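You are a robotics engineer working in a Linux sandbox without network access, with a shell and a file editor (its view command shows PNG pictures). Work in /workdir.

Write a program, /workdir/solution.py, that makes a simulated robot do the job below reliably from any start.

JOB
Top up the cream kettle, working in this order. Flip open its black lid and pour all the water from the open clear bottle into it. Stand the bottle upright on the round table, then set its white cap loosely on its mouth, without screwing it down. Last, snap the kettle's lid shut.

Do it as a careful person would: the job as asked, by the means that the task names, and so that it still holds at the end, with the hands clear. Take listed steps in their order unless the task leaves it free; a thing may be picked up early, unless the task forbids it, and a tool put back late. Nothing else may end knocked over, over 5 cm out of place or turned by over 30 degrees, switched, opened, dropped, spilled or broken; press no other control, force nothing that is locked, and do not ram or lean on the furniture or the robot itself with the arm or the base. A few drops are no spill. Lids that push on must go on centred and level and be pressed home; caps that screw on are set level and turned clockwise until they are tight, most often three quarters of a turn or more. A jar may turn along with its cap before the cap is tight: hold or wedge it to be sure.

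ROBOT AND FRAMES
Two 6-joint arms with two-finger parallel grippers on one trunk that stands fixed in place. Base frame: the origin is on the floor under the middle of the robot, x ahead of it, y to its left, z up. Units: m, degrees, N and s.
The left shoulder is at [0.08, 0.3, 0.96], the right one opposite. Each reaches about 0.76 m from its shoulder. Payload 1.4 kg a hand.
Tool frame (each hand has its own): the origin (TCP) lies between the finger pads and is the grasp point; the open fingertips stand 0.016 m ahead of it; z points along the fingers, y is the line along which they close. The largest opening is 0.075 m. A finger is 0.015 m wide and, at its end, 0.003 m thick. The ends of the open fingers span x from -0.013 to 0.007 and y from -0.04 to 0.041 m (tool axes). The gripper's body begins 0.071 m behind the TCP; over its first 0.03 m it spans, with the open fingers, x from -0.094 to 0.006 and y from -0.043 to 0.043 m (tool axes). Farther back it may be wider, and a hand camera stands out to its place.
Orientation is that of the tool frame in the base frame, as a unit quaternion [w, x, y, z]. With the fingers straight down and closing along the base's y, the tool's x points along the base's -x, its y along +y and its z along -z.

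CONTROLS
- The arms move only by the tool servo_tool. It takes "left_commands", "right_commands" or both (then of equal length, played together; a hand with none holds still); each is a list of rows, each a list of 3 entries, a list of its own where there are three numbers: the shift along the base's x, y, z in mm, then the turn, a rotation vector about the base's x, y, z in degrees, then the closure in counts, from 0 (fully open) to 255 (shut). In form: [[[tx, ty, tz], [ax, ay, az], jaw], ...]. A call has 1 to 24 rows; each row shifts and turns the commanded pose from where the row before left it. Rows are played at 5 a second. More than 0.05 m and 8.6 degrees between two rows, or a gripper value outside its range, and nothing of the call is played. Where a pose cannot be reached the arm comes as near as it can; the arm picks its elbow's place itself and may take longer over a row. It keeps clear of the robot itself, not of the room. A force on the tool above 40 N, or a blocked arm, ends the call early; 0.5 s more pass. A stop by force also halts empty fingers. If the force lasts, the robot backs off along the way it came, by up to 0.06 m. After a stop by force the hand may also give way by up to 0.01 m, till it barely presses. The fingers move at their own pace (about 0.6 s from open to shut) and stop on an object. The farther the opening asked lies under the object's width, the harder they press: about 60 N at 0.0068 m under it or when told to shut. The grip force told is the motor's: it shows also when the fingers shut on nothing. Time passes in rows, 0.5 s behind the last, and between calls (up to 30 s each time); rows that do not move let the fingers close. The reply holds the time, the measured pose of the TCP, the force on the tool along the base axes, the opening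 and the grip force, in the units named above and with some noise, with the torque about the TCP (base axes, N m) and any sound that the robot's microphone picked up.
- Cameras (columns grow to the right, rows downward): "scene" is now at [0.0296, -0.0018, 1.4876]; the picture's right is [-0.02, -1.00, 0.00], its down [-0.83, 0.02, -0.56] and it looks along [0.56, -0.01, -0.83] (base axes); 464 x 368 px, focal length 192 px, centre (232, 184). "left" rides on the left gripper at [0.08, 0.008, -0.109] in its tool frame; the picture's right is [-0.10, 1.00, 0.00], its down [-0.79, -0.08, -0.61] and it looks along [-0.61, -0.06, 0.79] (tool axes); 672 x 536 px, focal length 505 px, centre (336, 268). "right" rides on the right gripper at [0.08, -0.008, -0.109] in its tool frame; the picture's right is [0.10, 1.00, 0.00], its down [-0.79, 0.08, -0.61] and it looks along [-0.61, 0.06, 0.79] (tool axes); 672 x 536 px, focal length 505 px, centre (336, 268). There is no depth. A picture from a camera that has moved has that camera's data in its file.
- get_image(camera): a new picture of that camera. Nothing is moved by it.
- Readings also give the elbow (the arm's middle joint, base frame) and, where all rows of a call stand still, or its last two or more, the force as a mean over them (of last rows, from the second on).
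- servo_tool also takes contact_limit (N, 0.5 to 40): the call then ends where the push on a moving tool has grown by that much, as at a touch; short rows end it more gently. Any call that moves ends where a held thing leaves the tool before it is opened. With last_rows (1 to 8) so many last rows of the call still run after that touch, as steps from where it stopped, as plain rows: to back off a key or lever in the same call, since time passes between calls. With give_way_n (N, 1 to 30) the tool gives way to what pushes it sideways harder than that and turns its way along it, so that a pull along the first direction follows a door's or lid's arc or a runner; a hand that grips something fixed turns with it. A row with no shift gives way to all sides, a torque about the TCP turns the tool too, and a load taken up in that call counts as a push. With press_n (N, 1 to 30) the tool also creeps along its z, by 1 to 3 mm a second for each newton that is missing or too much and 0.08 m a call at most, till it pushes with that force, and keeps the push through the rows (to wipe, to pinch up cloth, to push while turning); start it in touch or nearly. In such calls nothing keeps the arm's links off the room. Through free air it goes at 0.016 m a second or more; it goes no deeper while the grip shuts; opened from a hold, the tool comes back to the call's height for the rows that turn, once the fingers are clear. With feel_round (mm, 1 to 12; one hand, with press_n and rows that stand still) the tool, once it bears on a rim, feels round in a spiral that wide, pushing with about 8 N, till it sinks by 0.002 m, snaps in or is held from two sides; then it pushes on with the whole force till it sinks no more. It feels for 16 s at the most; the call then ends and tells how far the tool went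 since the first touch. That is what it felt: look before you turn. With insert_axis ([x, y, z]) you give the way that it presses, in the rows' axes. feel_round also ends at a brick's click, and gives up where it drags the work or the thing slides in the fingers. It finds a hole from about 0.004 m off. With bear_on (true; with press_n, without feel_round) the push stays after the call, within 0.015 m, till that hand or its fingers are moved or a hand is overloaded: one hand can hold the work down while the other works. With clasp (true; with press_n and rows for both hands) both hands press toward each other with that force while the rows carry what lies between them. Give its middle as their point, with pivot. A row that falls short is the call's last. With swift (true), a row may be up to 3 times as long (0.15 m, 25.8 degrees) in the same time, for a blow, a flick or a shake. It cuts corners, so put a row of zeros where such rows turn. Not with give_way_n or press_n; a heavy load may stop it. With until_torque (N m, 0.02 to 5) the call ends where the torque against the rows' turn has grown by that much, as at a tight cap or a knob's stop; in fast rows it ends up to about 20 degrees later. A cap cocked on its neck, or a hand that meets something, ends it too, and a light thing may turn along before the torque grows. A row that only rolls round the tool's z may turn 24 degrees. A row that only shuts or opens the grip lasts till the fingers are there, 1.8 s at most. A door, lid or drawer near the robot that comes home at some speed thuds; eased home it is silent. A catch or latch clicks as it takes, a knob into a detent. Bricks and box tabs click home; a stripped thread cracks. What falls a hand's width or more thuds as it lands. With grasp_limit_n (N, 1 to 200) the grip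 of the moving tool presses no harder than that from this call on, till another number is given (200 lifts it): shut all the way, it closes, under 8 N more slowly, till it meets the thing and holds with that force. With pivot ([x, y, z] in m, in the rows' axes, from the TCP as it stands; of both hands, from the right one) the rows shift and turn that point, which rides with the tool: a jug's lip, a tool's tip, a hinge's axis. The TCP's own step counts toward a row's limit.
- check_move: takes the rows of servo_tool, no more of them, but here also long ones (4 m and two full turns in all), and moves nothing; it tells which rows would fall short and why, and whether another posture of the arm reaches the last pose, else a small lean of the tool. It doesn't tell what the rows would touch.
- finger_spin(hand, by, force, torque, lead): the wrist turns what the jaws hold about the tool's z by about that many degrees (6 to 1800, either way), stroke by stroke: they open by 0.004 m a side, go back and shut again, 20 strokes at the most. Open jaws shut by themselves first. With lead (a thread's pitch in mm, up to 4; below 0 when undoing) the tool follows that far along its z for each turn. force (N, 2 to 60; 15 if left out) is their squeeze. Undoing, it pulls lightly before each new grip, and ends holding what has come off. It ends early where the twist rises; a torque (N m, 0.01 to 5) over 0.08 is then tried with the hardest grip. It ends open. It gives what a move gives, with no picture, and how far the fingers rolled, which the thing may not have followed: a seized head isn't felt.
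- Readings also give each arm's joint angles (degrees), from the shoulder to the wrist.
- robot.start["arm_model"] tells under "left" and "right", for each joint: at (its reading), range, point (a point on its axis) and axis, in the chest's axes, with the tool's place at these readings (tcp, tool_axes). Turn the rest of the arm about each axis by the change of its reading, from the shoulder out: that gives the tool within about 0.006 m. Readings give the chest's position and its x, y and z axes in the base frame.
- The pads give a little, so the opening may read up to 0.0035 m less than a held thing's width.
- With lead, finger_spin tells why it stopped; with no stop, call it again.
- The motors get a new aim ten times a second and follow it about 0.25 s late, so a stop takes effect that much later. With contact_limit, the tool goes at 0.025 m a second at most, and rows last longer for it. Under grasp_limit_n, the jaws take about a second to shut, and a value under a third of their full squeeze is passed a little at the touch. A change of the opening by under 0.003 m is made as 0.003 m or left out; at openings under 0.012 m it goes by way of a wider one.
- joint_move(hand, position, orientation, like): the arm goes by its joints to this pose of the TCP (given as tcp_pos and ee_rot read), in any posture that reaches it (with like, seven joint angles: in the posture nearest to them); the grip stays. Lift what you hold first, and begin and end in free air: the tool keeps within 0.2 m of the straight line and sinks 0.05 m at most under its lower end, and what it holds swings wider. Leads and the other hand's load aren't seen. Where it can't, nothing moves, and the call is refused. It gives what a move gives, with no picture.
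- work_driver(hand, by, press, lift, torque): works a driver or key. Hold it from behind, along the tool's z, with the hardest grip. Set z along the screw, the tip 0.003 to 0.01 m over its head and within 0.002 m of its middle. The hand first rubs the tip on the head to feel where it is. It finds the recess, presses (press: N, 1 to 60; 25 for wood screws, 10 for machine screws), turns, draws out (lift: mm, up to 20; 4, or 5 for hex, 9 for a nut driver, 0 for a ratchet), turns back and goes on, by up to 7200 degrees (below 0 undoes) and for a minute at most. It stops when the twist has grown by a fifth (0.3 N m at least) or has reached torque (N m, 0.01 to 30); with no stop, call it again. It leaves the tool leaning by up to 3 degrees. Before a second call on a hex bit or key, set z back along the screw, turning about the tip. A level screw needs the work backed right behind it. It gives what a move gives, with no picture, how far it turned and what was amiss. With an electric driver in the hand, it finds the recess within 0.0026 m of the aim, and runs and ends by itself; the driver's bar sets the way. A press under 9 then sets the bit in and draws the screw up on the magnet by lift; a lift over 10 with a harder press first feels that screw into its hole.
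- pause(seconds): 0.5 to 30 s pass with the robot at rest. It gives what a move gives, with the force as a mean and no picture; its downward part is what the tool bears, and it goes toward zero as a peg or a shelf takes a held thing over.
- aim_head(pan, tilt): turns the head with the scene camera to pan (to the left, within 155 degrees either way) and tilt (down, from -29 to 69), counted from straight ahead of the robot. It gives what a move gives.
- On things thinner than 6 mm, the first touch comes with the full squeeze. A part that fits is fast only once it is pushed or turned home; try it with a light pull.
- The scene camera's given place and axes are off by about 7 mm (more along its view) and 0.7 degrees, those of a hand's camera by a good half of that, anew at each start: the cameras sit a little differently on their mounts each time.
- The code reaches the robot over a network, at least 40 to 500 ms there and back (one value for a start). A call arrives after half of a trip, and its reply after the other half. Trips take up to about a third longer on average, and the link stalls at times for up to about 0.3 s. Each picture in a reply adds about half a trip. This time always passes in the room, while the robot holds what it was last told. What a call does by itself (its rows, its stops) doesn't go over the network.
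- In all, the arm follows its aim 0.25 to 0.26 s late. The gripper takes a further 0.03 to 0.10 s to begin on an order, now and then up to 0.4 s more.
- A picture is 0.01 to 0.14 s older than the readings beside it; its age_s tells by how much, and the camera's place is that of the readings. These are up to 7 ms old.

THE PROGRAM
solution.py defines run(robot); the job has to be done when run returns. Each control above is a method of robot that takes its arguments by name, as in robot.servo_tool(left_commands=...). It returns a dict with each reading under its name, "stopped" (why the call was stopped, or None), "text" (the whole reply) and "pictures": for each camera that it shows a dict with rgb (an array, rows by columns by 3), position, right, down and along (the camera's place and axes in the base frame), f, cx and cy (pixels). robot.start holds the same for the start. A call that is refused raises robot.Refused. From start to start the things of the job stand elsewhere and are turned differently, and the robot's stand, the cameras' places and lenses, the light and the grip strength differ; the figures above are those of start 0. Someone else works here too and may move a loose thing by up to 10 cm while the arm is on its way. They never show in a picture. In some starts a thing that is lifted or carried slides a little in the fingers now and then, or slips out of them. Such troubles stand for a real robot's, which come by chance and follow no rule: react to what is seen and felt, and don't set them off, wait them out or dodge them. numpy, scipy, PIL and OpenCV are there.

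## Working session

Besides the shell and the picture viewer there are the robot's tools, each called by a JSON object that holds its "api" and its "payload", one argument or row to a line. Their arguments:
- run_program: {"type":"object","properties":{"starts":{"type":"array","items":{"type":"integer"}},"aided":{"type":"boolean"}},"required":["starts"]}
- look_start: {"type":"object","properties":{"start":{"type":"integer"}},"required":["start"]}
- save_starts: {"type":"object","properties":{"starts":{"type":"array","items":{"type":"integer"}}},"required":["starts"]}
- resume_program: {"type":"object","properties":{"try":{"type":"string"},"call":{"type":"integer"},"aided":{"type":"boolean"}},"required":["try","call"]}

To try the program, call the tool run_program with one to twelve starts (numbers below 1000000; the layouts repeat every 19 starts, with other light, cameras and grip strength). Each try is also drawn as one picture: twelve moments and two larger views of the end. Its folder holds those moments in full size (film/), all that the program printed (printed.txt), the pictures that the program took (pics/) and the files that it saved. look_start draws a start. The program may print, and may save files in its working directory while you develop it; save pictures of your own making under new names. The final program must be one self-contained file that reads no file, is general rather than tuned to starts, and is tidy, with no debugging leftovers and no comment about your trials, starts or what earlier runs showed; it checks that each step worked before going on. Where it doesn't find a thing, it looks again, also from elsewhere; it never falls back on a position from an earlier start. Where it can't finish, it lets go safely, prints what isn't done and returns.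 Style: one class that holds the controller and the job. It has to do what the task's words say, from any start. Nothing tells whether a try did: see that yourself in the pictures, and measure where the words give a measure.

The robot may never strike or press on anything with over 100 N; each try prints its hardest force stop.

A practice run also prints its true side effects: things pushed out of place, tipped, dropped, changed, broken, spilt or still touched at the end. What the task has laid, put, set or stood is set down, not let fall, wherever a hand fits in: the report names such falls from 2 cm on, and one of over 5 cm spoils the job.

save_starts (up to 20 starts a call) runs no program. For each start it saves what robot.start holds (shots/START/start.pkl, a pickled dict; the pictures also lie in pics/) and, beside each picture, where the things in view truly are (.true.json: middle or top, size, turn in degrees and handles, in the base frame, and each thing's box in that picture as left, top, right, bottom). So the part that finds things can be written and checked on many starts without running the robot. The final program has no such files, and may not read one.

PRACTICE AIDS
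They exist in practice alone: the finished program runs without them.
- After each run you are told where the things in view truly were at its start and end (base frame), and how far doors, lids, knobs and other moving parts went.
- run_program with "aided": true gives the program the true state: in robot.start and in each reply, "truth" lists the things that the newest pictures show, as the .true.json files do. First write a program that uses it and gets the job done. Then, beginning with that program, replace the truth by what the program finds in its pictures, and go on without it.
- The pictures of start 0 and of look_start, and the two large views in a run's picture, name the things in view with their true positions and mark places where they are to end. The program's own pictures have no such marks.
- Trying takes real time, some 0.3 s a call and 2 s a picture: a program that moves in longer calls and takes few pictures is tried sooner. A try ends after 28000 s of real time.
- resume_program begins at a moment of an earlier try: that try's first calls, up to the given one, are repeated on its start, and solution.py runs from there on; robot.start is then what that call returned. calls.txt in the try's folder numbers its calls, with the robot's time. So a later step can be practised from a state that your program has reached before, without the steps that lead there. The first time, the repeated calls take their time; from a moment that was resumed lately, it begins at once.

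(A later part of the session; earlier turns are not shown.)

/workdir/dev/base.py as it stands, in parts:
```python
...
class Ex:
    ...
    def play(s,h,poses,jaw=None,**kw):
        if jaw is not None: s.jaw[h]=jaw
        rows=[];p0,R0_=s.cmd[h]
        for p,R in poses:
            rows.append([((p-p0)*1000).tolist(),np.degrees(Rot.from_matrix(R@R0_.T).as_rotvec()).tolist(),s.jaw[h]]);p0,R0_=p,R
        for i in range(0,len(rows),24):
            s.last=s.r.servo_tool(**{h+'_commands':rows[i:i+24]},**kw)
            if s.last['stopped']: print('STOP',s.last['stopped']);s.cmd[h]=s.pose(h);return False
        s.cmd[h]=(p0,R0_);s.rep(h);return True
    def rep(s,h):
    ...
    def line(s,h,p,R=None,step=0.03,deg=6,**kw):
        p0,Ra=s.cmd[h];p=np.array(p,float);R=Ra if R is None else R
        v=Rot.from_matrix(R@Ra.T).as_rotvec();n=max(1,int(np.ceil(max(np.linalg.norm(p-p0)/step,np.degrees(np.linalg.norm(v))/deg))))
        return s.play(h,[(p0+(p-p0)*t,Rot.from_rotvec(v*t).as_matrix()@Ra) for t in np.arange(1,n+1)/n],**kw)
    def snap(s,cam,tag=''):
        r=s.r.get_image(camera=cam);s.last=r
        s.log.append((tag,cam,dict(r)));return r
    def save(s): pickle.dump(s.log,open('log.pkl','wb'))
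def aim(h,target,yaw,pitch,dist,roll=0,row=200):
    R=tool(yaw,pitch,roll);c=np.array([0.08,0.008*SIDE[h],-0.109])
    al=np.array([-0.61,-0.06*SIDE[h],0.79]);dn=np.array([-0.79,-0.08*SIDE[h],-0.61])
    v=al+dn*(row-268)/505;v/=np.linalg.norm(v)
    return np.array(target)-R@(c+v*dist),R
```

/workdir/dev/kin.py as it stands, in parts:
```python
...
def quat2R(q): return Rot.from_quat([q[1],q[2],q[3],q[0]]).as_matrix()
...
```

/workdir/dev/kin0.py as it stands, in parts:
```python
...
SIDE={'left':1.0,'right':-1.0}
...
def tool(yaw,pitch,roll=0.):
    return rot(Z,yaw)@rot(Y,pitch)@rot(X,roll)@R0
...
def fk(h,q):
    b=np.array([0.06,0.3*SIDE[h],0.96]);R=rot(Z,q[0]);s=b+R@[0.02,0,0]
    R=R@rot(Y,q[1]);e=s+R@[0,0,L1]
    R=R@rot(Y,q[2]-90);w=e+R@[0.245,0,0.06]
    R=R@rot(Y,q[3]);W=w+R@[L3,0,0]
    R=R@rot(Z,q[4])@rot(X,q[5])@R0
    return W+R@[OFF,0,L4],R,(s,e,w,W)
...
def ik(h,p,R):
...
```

View /workdir/pics/a.png

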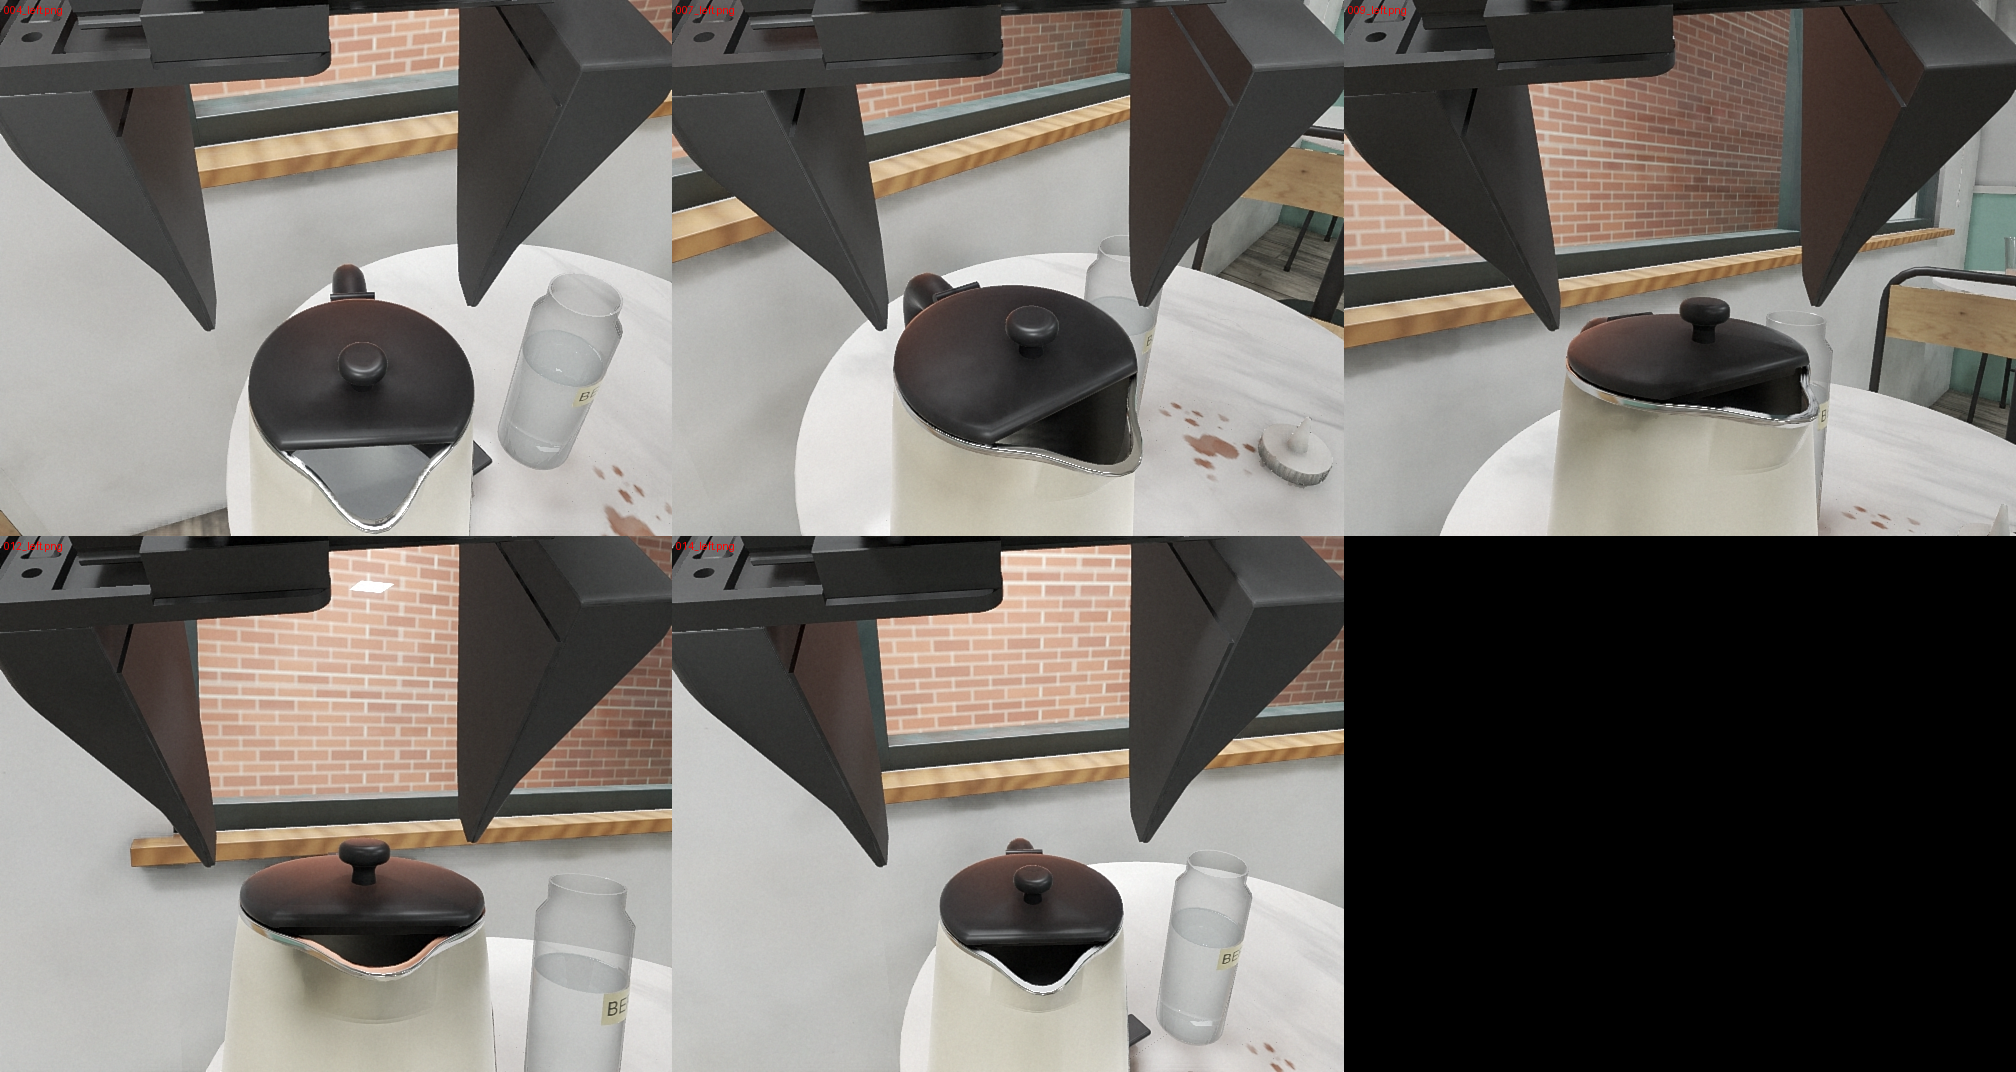

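View /workdir/pics/b.png

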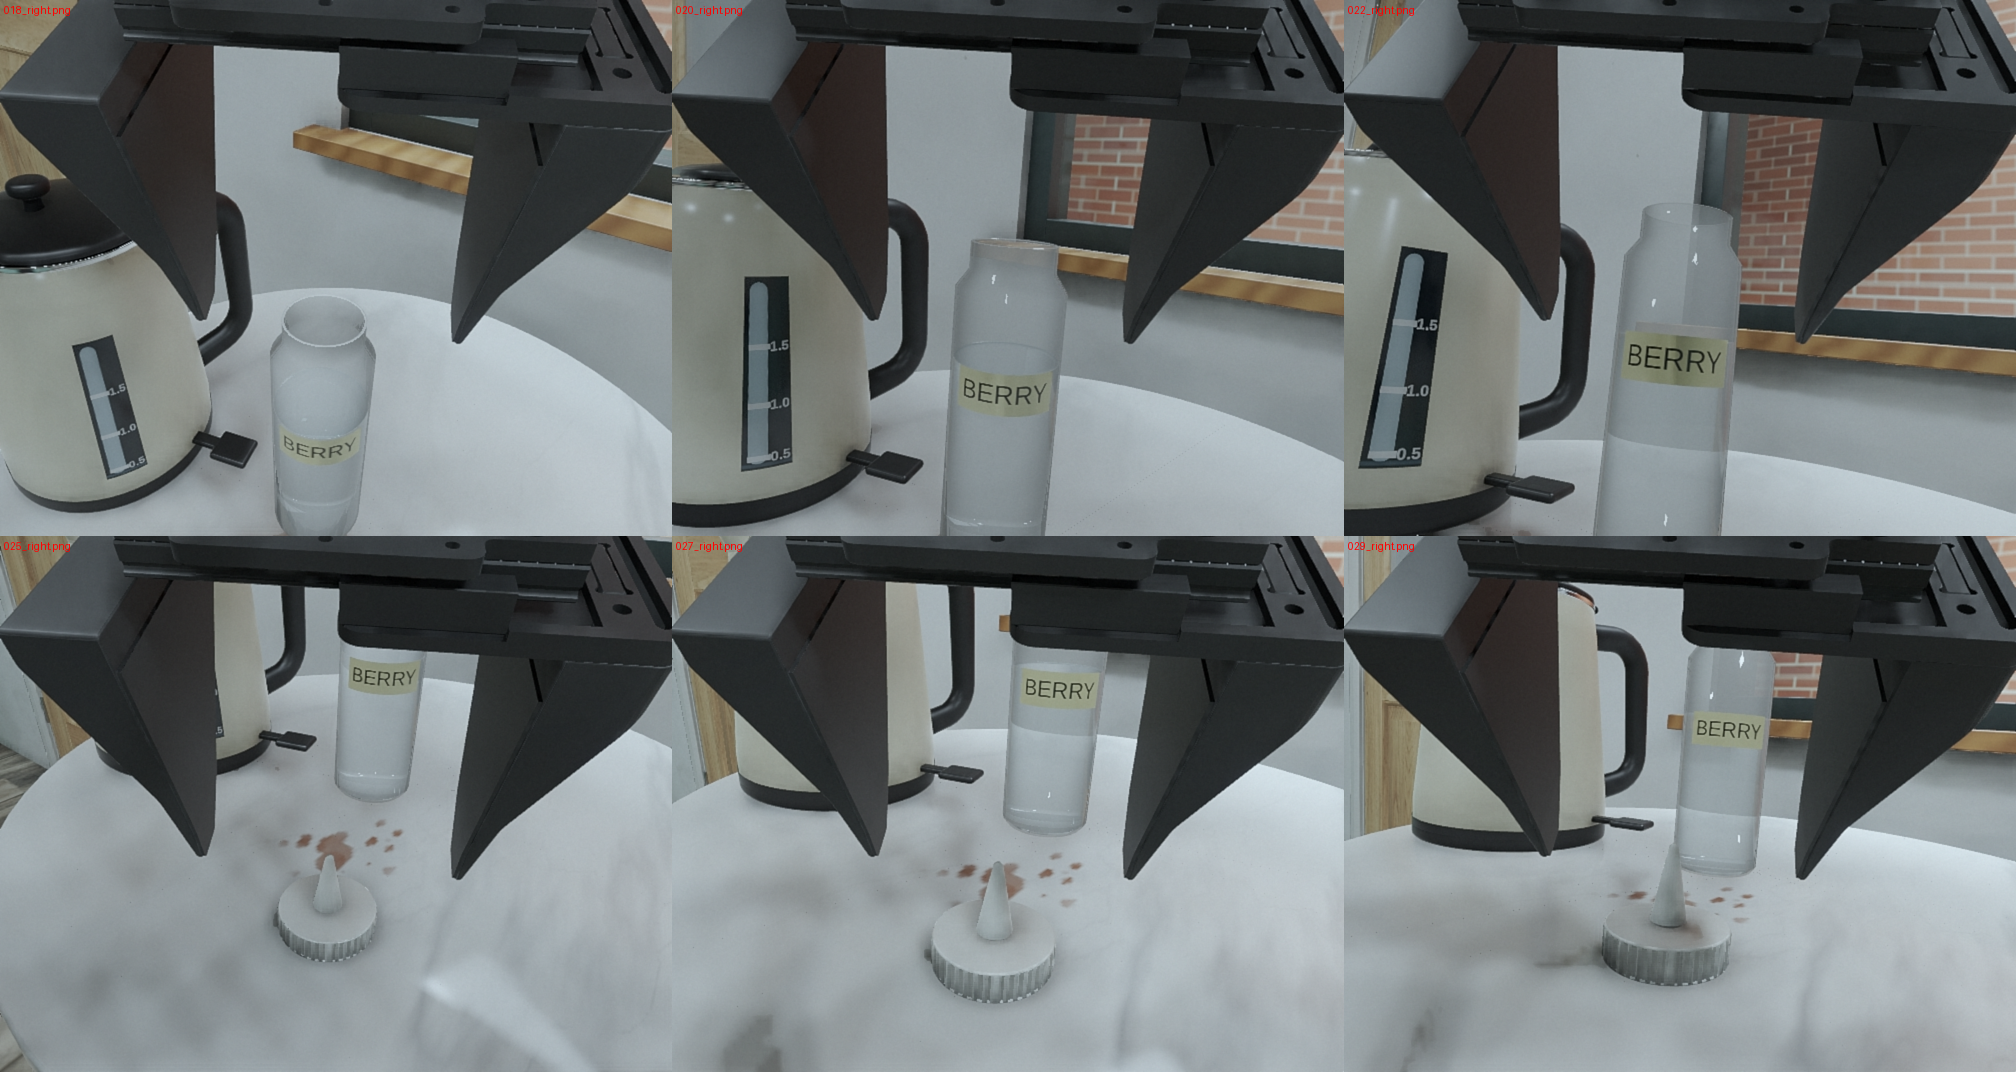

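```bash
cd /workdir; cat > dev/ov.py <<'E'
import numpy as np,cv2,pickle,json
from kin import *
class Cam:
    def __init__(s,pic):
        s.p=np.array(pic['position'],float);R=np.array([pic['right'],pic['down'],pic['along']],float).T
        u,_,vt=np.linalg.svd(R);s.R=u@vt;s.f=pic['f'];s.c=np.array([pic['cx'],pic['cy']]);s.rgb=pic.get('rgb')
    def proj(s,P):
        q=(np.asarray(P)-s.p)@s.R;return q[...,:2]/q[...,2:]*s.f+s.c-0.5
    def ray(s,uv):
        uv=np.asarray(uv,float);d=np.concatenate([(uv+0.5-s.c)/s.f,np.ones(uv.shape[:-1]+(1,))],-1)@s.R.T
        return d/np.linalg.norm(d,axis=-1,keepdims=True)
def circle(c,r,n=120):
    a=np.linspace(0,2*np.pi,n);return np.array(c)+r*np.stack([np.cos(a),np.sin(a),0*a],1)
def draw(im,uv,col,k=1):
    for u in uv:
        if np.all(np.abs(u)<5000): cv2.circle(im,(int(round((u[0]+.5)*k-.5)),int(round((u[1]+.5)*k-.5))),0,col,-1)
E
cd dev; python3 - <<'E'
from ov import *
L=pickle.load(open('../runs/003_start0/log.pkl','rb'))
ims=[]
for tag,cam,r in L:
    if cam=='scene': continue
    c=Cam(r['pictures'][cam]);im=c.rgb.copy()
    K=np.array([0.533,0.156,0]);B=np.array([0.57,-0.023,0]);C=np.array([0.42,-0.086,0])
    for cc,z,rr in [(K,.72,.078),(K,.916,.06),(B,.72,.031),(B,.895,.024),(C,.72,.027),(C,.735,.027),(C,.77,.002),(np.array([.518,.159,0]),.942,.012),(np.array([.58,-.05,0]),.72,.30)]:
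        for u in c.proj(circle(cc+[0,0,z],rr,int(20+rr*1500))): 
            if np.all(abs(u)<3000): cv2.circle(im,(int(u[0]),int(u[1])),1,(255,0,0),-1)
    ims.append(im[::-1,::-1])
    p=np.array(r[cam+'_tcp_pos']);R=quat2R(r[cam+'_ee_rot']);print(cam,(c.p-p)@R,(R.T@c.R).T.ravel())
ims.append(ims[0]*0)
W=np.vstack([np.hstack(ims[i:i+4]) for i in (0,4,8)]);cv2.imwrite('../pics/a.png',cv2.resize(W[...,::-1],None,fx=.72,fy=.72,interpolation=cv2.INTER_AREA))
print(L[0][2]['truth'])
E
```

```text
Traceback (most recent call last):
  File "<stdin>", line 12, in <module>
KeyError: 'left_tcp_pos'
```

View /workdir/pics/a.png

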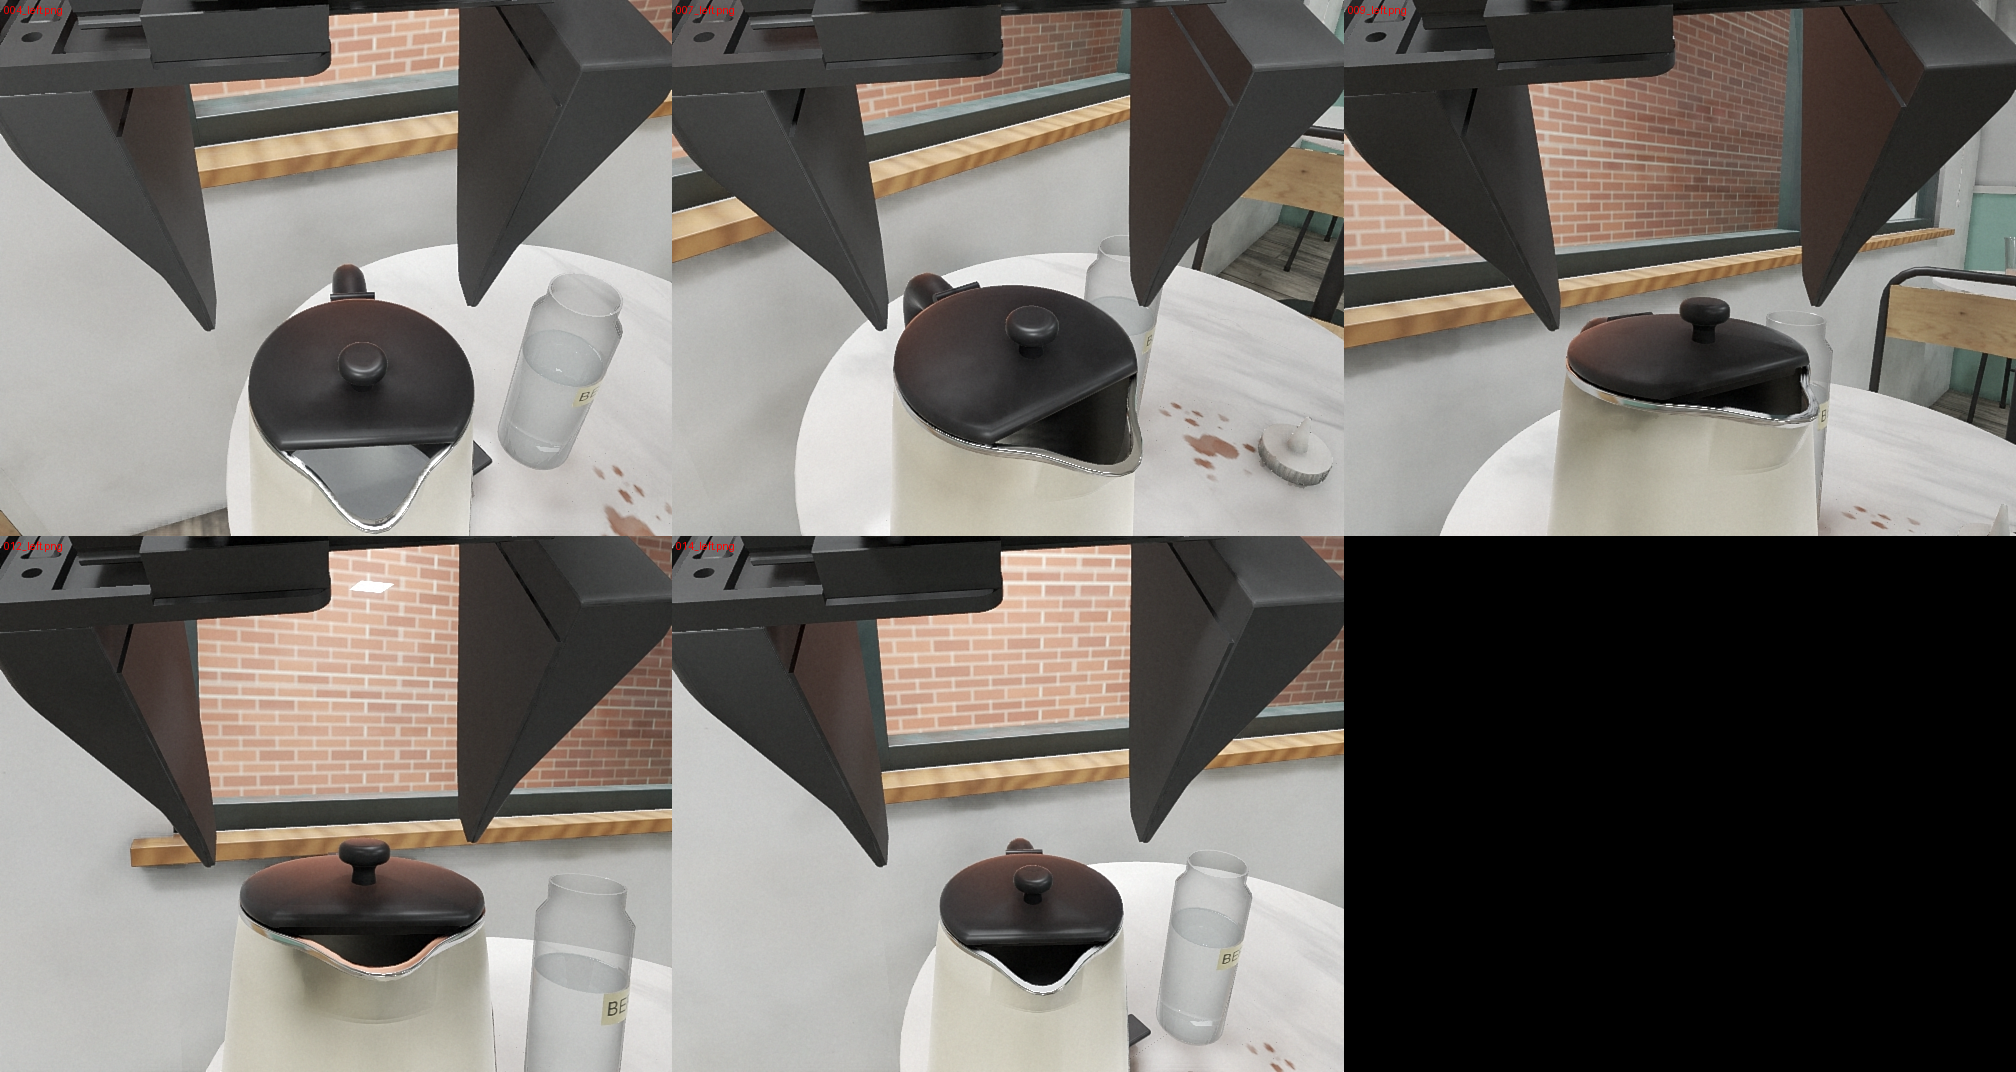

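```bash
cd /workdir/dev; python3 - <<'E'
from ov import *
L=pickle.load(open('../runs/003_start0/log.pkl','rb'))
ims=[]
print({k:v for k,v in L[0][2].items() if k!='pictures'})
for tag,cam,r in L:
    if cam=='scene': continue
    c=Cam(r['pictures'][cam]);im=c.rgb.copy()
    K=np.array([0.533,0.156,0]);B=np.array([0.57,-0.023,0]);C=np.array([0.42,-0.086,0])
    for cc,z,rr in [(K,.72,.078),(K,.916,.06),(B,.72,.031),(B,.895,.024),(C,.72,.027),(C,.735,.027),(C,.77,.002),(np.array([.518,.159,0]),.942,.012),(np.array([.58,-.05,0]),.72,.30)]:
        for u in c.proj(circle(cc+[0,0,z],rr,int(20+rr*1500))): 
            if np.all(abs(u)<3000): cv2.circle(im,(int(u[0]),int(u[1])),1,(255,0,0),-1)
    ims.append(im[::-1,::-1])
ims.append(ims[0]*0)
W=np.vstack([np.hstack(ims[i:i+4]) for i in (0,4,8)]);cv2.imwrite('../pics/a.png',cv2.resize(W[...,::-1],None,fx=.62,fy=.62,interpolation=cv2.INTER_AREA))
E
```

```text
{'stopped': None, 'text': 'taken', 'taken': '', 'truth': [{'name': 'kettle lid', 'centre': [0.533, 0.156, 0.919], 'handles': [[0.518, 0.159, 0.942]], 'moves': 'turns', 'axis': [0.25, 0.97, 0.0], 'pivot': [0.59, 0.141, 0.919], 'now': -0.0, 'shut_open': [0.0, 82.0]}, {'name': 'berry squeeze bottle', 'centre': [0.57, -0.023, 0.807], 'size': [0.062, 0.062, 0.175], 'yaw': -56.0, 'tilt': 0, 'foot_top_z': [0.72, 0.895]}, {'name': 'kettle', 'centre': [0.56, 0.148, 0.818], 'size': [0.219, 0.156, 0.196], 'yaw': -14.0, 'tilt': 0, 'foot_top_z': [0.72, 0.916], 'handles': [[0.651, 0.125, 0.833]]}, {'name': 'second bistro table top', 'top': [0.58, -0.05, 0.72], 'size': [0.404, 0.404], 'yaw': 0.0}, {'name': 'berry squeeze bottle cap', 'centre': [0.42, -0.086, 0.745], 'size': [0.055, 0.054, 0.05], 'yaw': 0.0, 'tilt': 0, 'foot_top_z': [0.72, 0.77]}, {'name': 'kettle switch', 'centre': [0.56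, 0.049, 0.742], 'handles': [[0.561, 0.044, 0.746]], 'moves': 'turns', 'axis': [0.96, 0.27, 0.0], 'pivot': [0.549, 0.086, 0.742], 'now': -0.0, 'shut_open': [0.0, 14.0]}]}
```

View /workdir/pics/a.png

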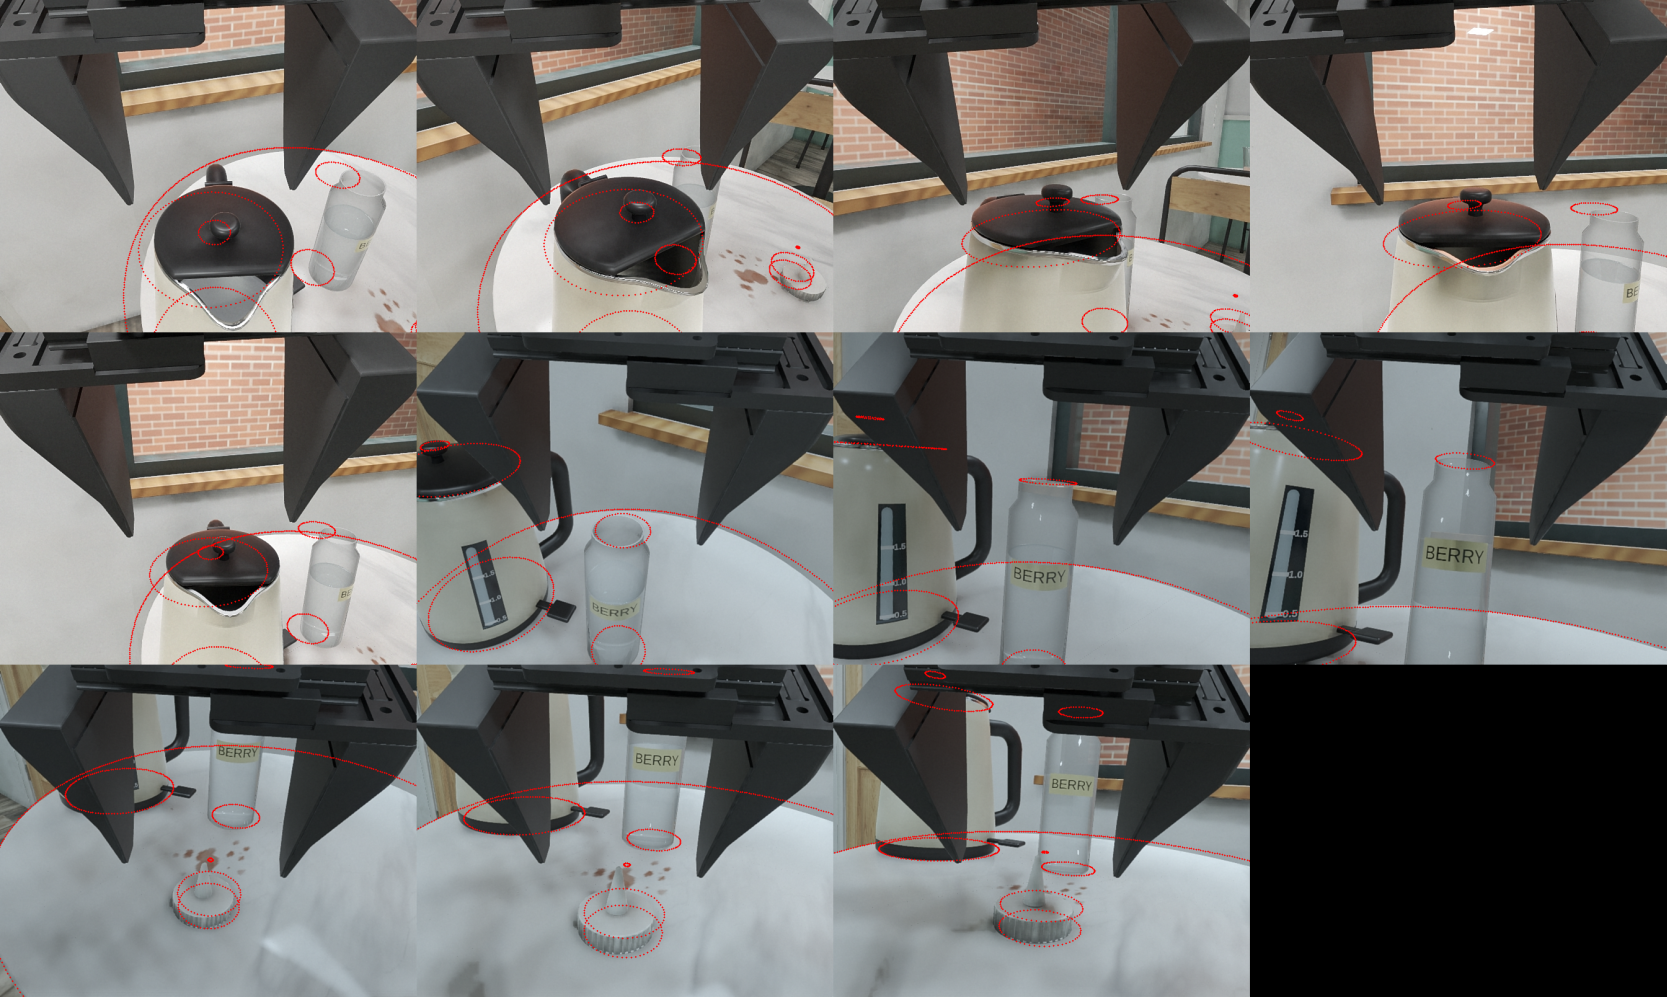

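```bash
cd /workdir; python3 - <<'E'
s=open('dev/base.py').read()
s=s.replace("r=s.r.get_image(camera=cam);s.last=r\n        s.log.append((tag,cam,dict(r)));return r","r=s.r.get_image(camera=cam);d=dict(s.last);d.update(r)\n        s.log.append((tag,cam,d));return d")
open('dev/base.py','w').write(s)
E
cat > dev/e2.py <<'E'
def jmove(e,h,p,R):
    q0=ik(h,*e.cmd[h])[0];q1,m=ik(h,p,R)
    n=int(np.ceil(max(np.abs(q1-q0).sum()/7,1)))
    return e.play(h,[fk(h,q0+(q1-q0)*t)[:2] for t in np.arange(1,n+1)/n]+[(p,R)]*2)
def run(robot):
    e=Ex(robot)
    e.line('left',[0.36,0.30,1.05],tool(0,70));e.line('right',[0.36,-0.30,1.05],tool(0,70))
    P=np.array([0.52,0.16,1.06])
    p,R=aim('right',P+[-0.1,0,0.03],65,38,0.42,row=200);print(p,ik('right',p,R));jmove(e,'right',p,R)
    for Rl in (tool(-20,10),tool(-20,10,90),tool(-20,10,-90),tool(-80,10)):
        jmove(e,'left',P,Rl);e.snap('right');e.snap('scene')
    e.play('left',[e.cmd['left']]*4,jaw=255);e.snap('right');e.snap('left')
    for j in (200,128,60,0):
        e.play('left',[e.cmd['left']]*4,jaw=j);e.snap('left')
    jmove(e,'left',P,tool(-20,10,90));e.play('left',[e.cmd['left']]*4,jaw=255);e.snap('right')
    e.save()
E
cat dev/kin0.py dev/base.py dev/e2.py > solution.py; cd dev; python3 - <<'E'
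exec(open('kin0.py').read());exec(open('base.py').read())
P=np.array([0.52,0.16,1.06])
p,R=aim('right',P+[-0.1,0,0.03],65,38,0.42,row=200);print(p,ik('right',p,R))
for Rl in (tool(-20,10),tool(-20,10,90),tool(-20,10,-90),tool(-80,10)): print(ik('left',P,Rl))
E
```

```text
[ 0.3129 -0.0993  1.1443] (array([ 26.9918, -13.5059,  89.6809,  58.5827,  29.028 , -25.6945]), np.float64(29.417321448235825))
(array([-15.4508,  -1.6407, 123.5996, -21.928 ,  -4.48  ,   0.7916]), np.float64(51.40035245861196))
(array([-23.2985,   0.709 , 132.0325, -32.7252,   3.2483,  89.4266]), np.float64(28.573393892912904))
(array([ -7.5592,   2.2025, 130.4213, -32.3884, -12.2488, -87.8062]), np.float64(30.193847248268128))
(array([  1.8336,  25.7168,  79.8609,  35.5677, -77.1155,  50.4297]), np.float64(10.884480626983816))
```

{"api": "run_program", "payload": {
  "starts": [0],
  "aided": true
}}

```text
start 0: the program ran to its end; ended at 60 s after 33 calls; force stops 0; side effects: none; picture: runs/004_start0/film.png
truly, at the start (base frame, m): kettle lid middle [0.533, 0.156, 0.919], turned to -0.0 degrees (shut 0.0, open 82.0); berry squeeze bottle middle [0.57, -0.023, 0.807], turned -56.0 degrees; kettle middle [0.56, 0.148, 0.818], turned -14.0 degrees; second bistro table top top [0.58, -0.05, 0.72], turned 0.0 degrees; berry squeeze bottle cap middle [0.42, -0.086, 0.745], turned 0.0 degrees; kettle switch middle [0.56, 0.049, 0.742], turned to -0.0 degrees (shut 0.0, open 14.0)
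truly, at the end (base frame, m): kettle lid middle [0.533, 0.156, 0.919], turned to -0.0 degrees (shut 0.0, open 82.0); berry squeeze bottle middle [0.57, -0.023, 0.807], turned -56.0 degrees; kettle middle [0.56, 0.148, 0.818], turned -14.0 degrees; second bistro table top top [0.58, -0.05, 0.72], turned 0.0 degrees; berry squeeze bottle cap middle [0.42, -0.086, 0.745], turned 0.0 degrees; kettle switch middle [0.56, 0.049, 0.742], turned to -0.0 degrees (shut 0.0, open 14.0)
truly, parts that move: kettle lid turns from 0 (shut) to 82 (open) degrees: -0 at the start, -0 to -0 on the way, -0 at the end; kettle switch turns from 0 (shut) to 14 (open) degrees: -0 at the start, -0 to -0 on the way, -0 at the end
left t 1.8 p [0.3612 0.3017 1.0466] err mm [ 1.2  1.7 -3.4] deg [ 0.1327  0.7739 -0.0929] F [-0.5, -0.5, -2.8] w 0.075 0.0
right t 3.6 p [ 0.3586 -0.3007  1.0466] err mm [-1.4 -0.7 -3.4] deg [-0.2257  0.661  -0.0398] F [-0.1, -1.8, -2.8] w 0.075 0.1
[ 0.3129 -0.0993  1.1443] (array([ 26.9918, -13.5059,  89.6809,  58.5827,  29.028 , -25.6945]), np.float64(29.417321448235825))
right t 7.8 p [ 0.3129 -0.1017  1.1418] err mm [ 0.0158 -2.3994 -2.4831] deg [-0.2916  0.6232 -0.722 ] F [2.1, -0.2, 1.5] w 0.075 0.1
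left t 13.2 p [0.5224 0.1624 1.0565] err mm [ 2.4  2.4 -3.5] deg [0.1272 0.6795 0.4697] F [3.6, 0.1, 1.5] w 0.075 0.1
left t 18.0 p [0.5212 0.1606 1.0644] err mm [1.2 0.6 4.4] deg [-0.4915 -0.1251  0.1474] F [0.1, 0.9, 2.1] w 0.075 0.0
left t 26.0 p [0.5187 0.1582 1.0588] err mm [-1.3 -1.8 -1.2] deg [ 0.4577  0.0553 -0.0386] F [-1.7, -0.2, 0.1] w 0.075 0.1
left t 38.6 p [0.519  0.1587 1.0613] err mm [-1.  -1.3  1.3] deg [ 0.2601 -0.0774  0.3573] F [-5.1, -3.6, -0.2] w 0.075 0.0
left t 40.6 p [0.521  0.1588 1.0604] err mm [ 1.  -1.2  0.4] deg [ 0.2692 -0.1812  0.2337] F [-0.5, -0.3, -0.2] w 0.0 41.4
left t 42.6 p [0.5207 0.1587 1.0602] err mm [ 0.7 -1.3  0.2] deg [ 0.3255 -0.2284  0.1664] F [-1.0, -0.9, -1.0] w 0.016 0.1
left t 44.4 p [0.5215 0.1587 1.0605] err mm [ 1.5 -1.3  0.5] deg [ 0.0617 -0.4286  0.2156] F [4.0, 0.6, 1.4] w 0.037 0.0
left t 46.1 p [0.5192 0.1585 1.0591] err mm [-0.8 -1.5 -0.9] deg [0.1714 0.3412 0.1134] F [-2.8, -2.1, -1.4] w 0.0569 0.2
left t 47.8 p [0.5193 0.1585 1.0592] err mm [-0.7 -1.5 -0.8] deg [0.1712 0.2263 0.0934] F [-1.7, -0.7, -1.2] w 0.075 0.1
left t 57.9 p [0.5223 0.1596 1.0568] err mm [ 2.3 -0.4 -3.2] deg [-0.1482  0.9205 -0.0295] F [3.6, -0.9, 0.1] w 0.075 0.0
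left t 59.7 p [0.5221 0.1595 1.058 ] err mm [ 2.1 -0.5 -2. ] deg [-0.278   0.5432 -0.0969] F [3.0, -0.8, -0.5] w 0.0 45.2
```

```bash
cd /workdir/dev; python3 - <<'E'
from ov import *
L=pickle.load(open('../runs/004_start0/log.pkl','rb'))
ims=[]
for tag,cam,r in L:
    if cam!='right': continue
    c=Cam(r['pictures'][cam]);im=(255*(c.rgb/255.)**0.6).astype(np.uint8)
    p=np.array(r['left_tcp_pos']);R=quat2R(r['left_ee_rot'])
    for P,col in [([0,0,0],(255,0,0)),([.08,.008,-.109],(0,255,0)),([-.044,0,-.1664],(0,0,255)),([-.094,0,-.071],(255,255,0)),([.006,0,-.071],(255,255,0)),([-.044,.043,-.071],(255,0,255)),([-.044,-.043,-.071],(255,0,255))]:
        u=c.proj(p+R@P);cv2.circle(im,(int(u[0]),int(u[1])),3,col,-1)
    ims.append(im[::-1,::-1])
W=np.vstack([np.hstack(ims[i:i+3]) for i in (0,3)]);cv2.imwrite('../pics/a.png',cv2.resize(W[...,::-1],None,fx=.85,fy=.85,interpolation=cv2.INTER_AREA))
E
```

```text
(no output)
```

View /workdir/pics/a.png

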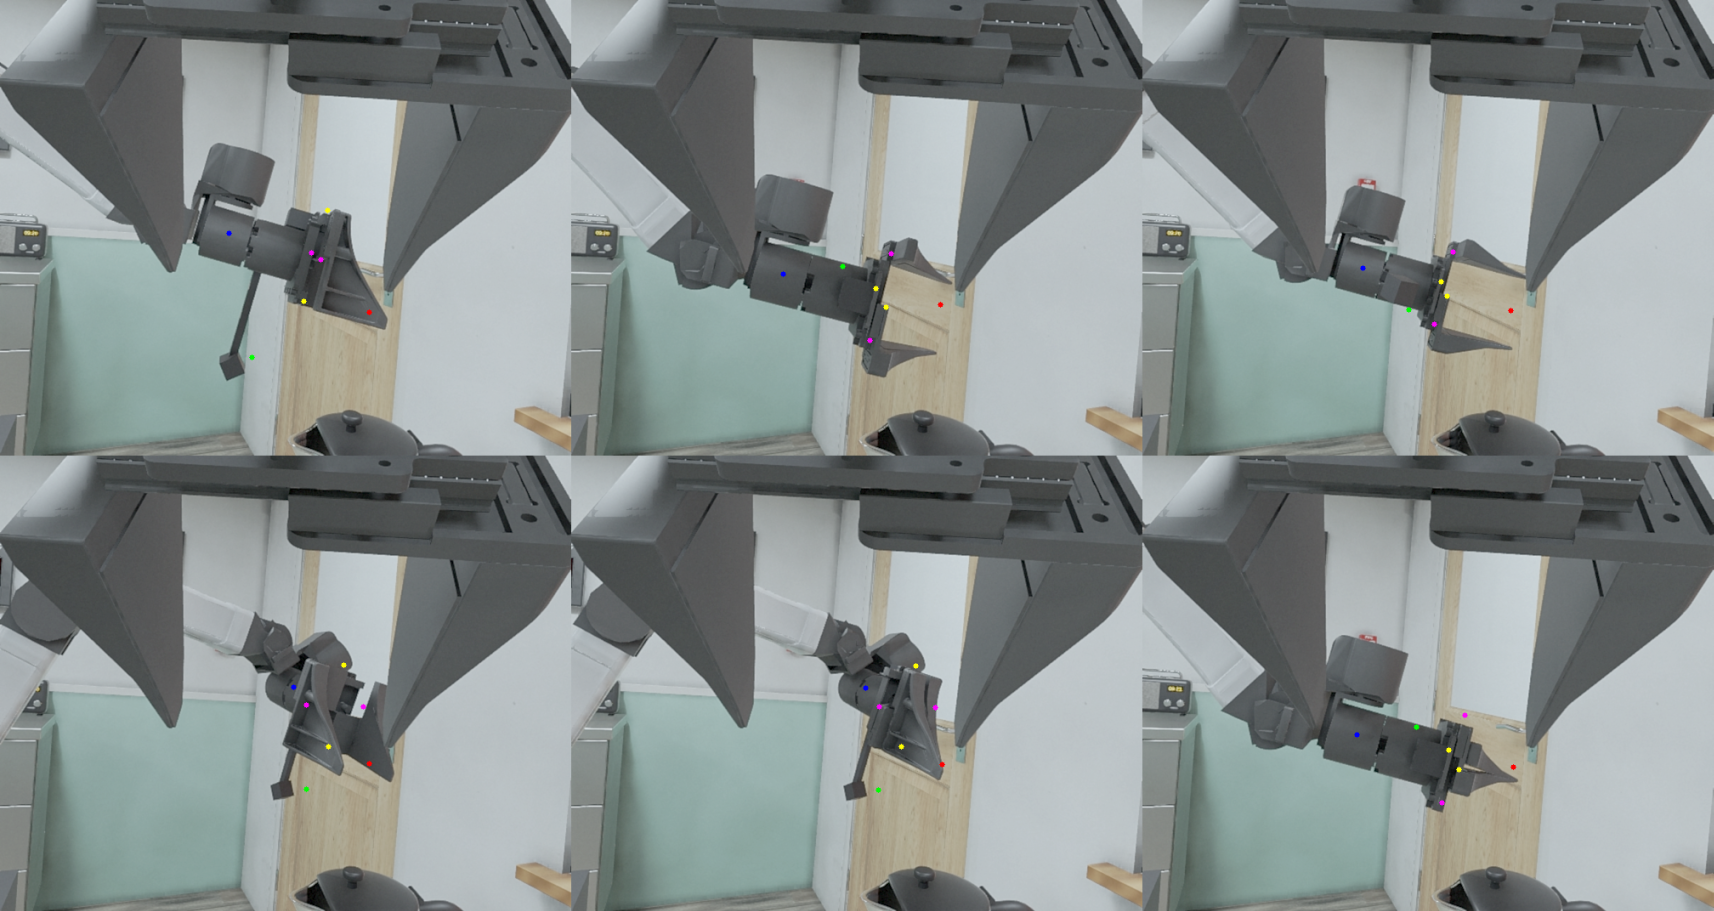

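```bash
cd /workdir; cat > dev/e3.py <<'E'
def hand_points(w):
    pts=[]
    for s in (-1,1):
        for x,y,z in [(0,0,.014),(-.01,0,.01),(.003,.004,-.02),(-.03,.004,-.02),(.005,.012,-.055),(-.05,.012,-.045),(-.09,.01,-.06),(-.09,.03,-.07),(-.045,.032,-.065),(.005,.03,-.07)]:
            pts.append((x,s*(w/2+y),z))
    for x in (-.09,-.044,.005):
        for y in (-.05,0,.05): pts+= [(x,y,-.075),(x,y,-.1)]
    for z in (-.12,-.16,-.2):
        for a in range(6): pts.append((-.044+.035*np.cos(a),.035*np.sin(a),z))
    for x in (.03,.06,.1):
        for y in (-.02,.02): pts+=[(x,y,-.108),(x,y,-.138)]
    return np.array(pts)
def clearance(h,q,T):
    p,R,(s,e,w,W)=fk(h,q);P=np.vstack([p+hand_points(.075)@R.T]+[[a+(b-a)*t+d for t in (0,.33,.66,1) for d in np.vstack([np.eye(3),-np.eye(3)])*.045] for a,b in ((e,w),(w,W))])
    def cyl(c,r,z): return np.maximum(np.hypot(P[:,0]-c[0],P[:,1]-c[1])-r,P[:,2]-z).min()
    return min(cyl(T['second bistro table top']['top'],.31,.72),cyl(T['kettle lid']['centre'],.085,.95),cyl(T['kettle']['handles'][0],.03,.92),cyl(T['berry squeeze bottle']['centre'],.032,.9),cyl(T['berry squeeze bottle cap']['centre'],.03,.77))
def jgo(e,h,q1):
    q0=ik(h,*e.cmd[h])[0]
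    qs=q0+(q1-q0)*np.linspace(0,1,200)[:,None];out=[];p0,Ra=e.cmd[h];prev=None
    for q in qs:
        p,R,_=fk(h,q)
        if np.linalg.norm(p-p0)>.035 or np.degrees(Rot.from_matrix(R@Ra.T).magnitude())>7: out.append((p,R));p0,Ra=p,R
    return e.play(h,out+[(p,R)]*2)
def run(robot):
    e=Ex(robot);T={t['name']:t for t in robot.start['truth']};rng=np.random.default_rng(int(robot.start['pictures']['scene']['f']*10))
    e.log.append(('start','scene',robot.start))
    K=np.array(T['kettle lid']['centre']);B=np.array(T['berry squeeze bottle']['centre']);C=np.array(T['berry squeeze bottle cap']['centre'])
    park={'left':np.array([15,-5,85,70,0,0.]),'right':np.array([-15,-5,85,70,0,0.])}
    for h in SIDE:
        e.line(h,e.cmd[h][0]+[-.03,.04*SIDE[h],0.1],tool(0,80));jgo(e,h,park[h])
    e.snap('scene')
    for h in SIDE:
        tg=[K,K,K-[0,0,.1],B+[0,0,.07],K,B,C,K-[0,0,.1]] if h=='left' else [K,B,B+[0,0,.07],C,C,K-[0,0,.1],B,C]
        for i in range(14):
            for tr in range(400):
                t=tg[i%8];base=np.degrees(np.arctan2(t[1]-.3*SIDE[h],t[0]-.06))
                p,R=aim(h,t,base+rng.uniform(-45,45),rng.uniform(30,88),rng.uniform(.19,.45),roll=rng.uniform(-1,1)**3*50,row=rng.uniform(100,240))
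                q,m=ik(h,p,R);q0=ik(h,*e.cmd[h])[0]
                if m<8 or clearance(h,q,T)<.035: continue
                if all(clearance(h,q0+(q-q0)*u,T)>.03 for u in np.linspace(0,1,15)): jgo(e,h,q);break
                if all(min(clearance(h,q0+(park[h]-q0)*u,T),clearance(h,q+(park[h]-q)*u,T))>.03 for u in np.linspace(0,1,15)): jgo(e,h,park[h]);jgo(e,h,q);break
            else: continue
            e.snap(h)
        q0=ik(h,*e.cmd[h])[0]
        if not all(clearance(h,q0+(park[h]-q0)*u,T)>.02 for u in np.linspace(0,1,15)):
            p,R=e.cmd[h];e.line(h,p+[-.04,0,.1])
        jgo(e,h,park[h])
    e.save()
E
sed -i 's/s.cmd\[h\]=(p0,R0_);s.rep(h);return True/s.cmd[h]=(p0,R0_);s.verbose and s.rep(h);return True/; s/s.n=0;/s.n=0;s.verbose=False;/' dev/base.py
cat dev/kin0.py dev/base.py dev/e3.py > solution.py
```

```text
(no output)
```

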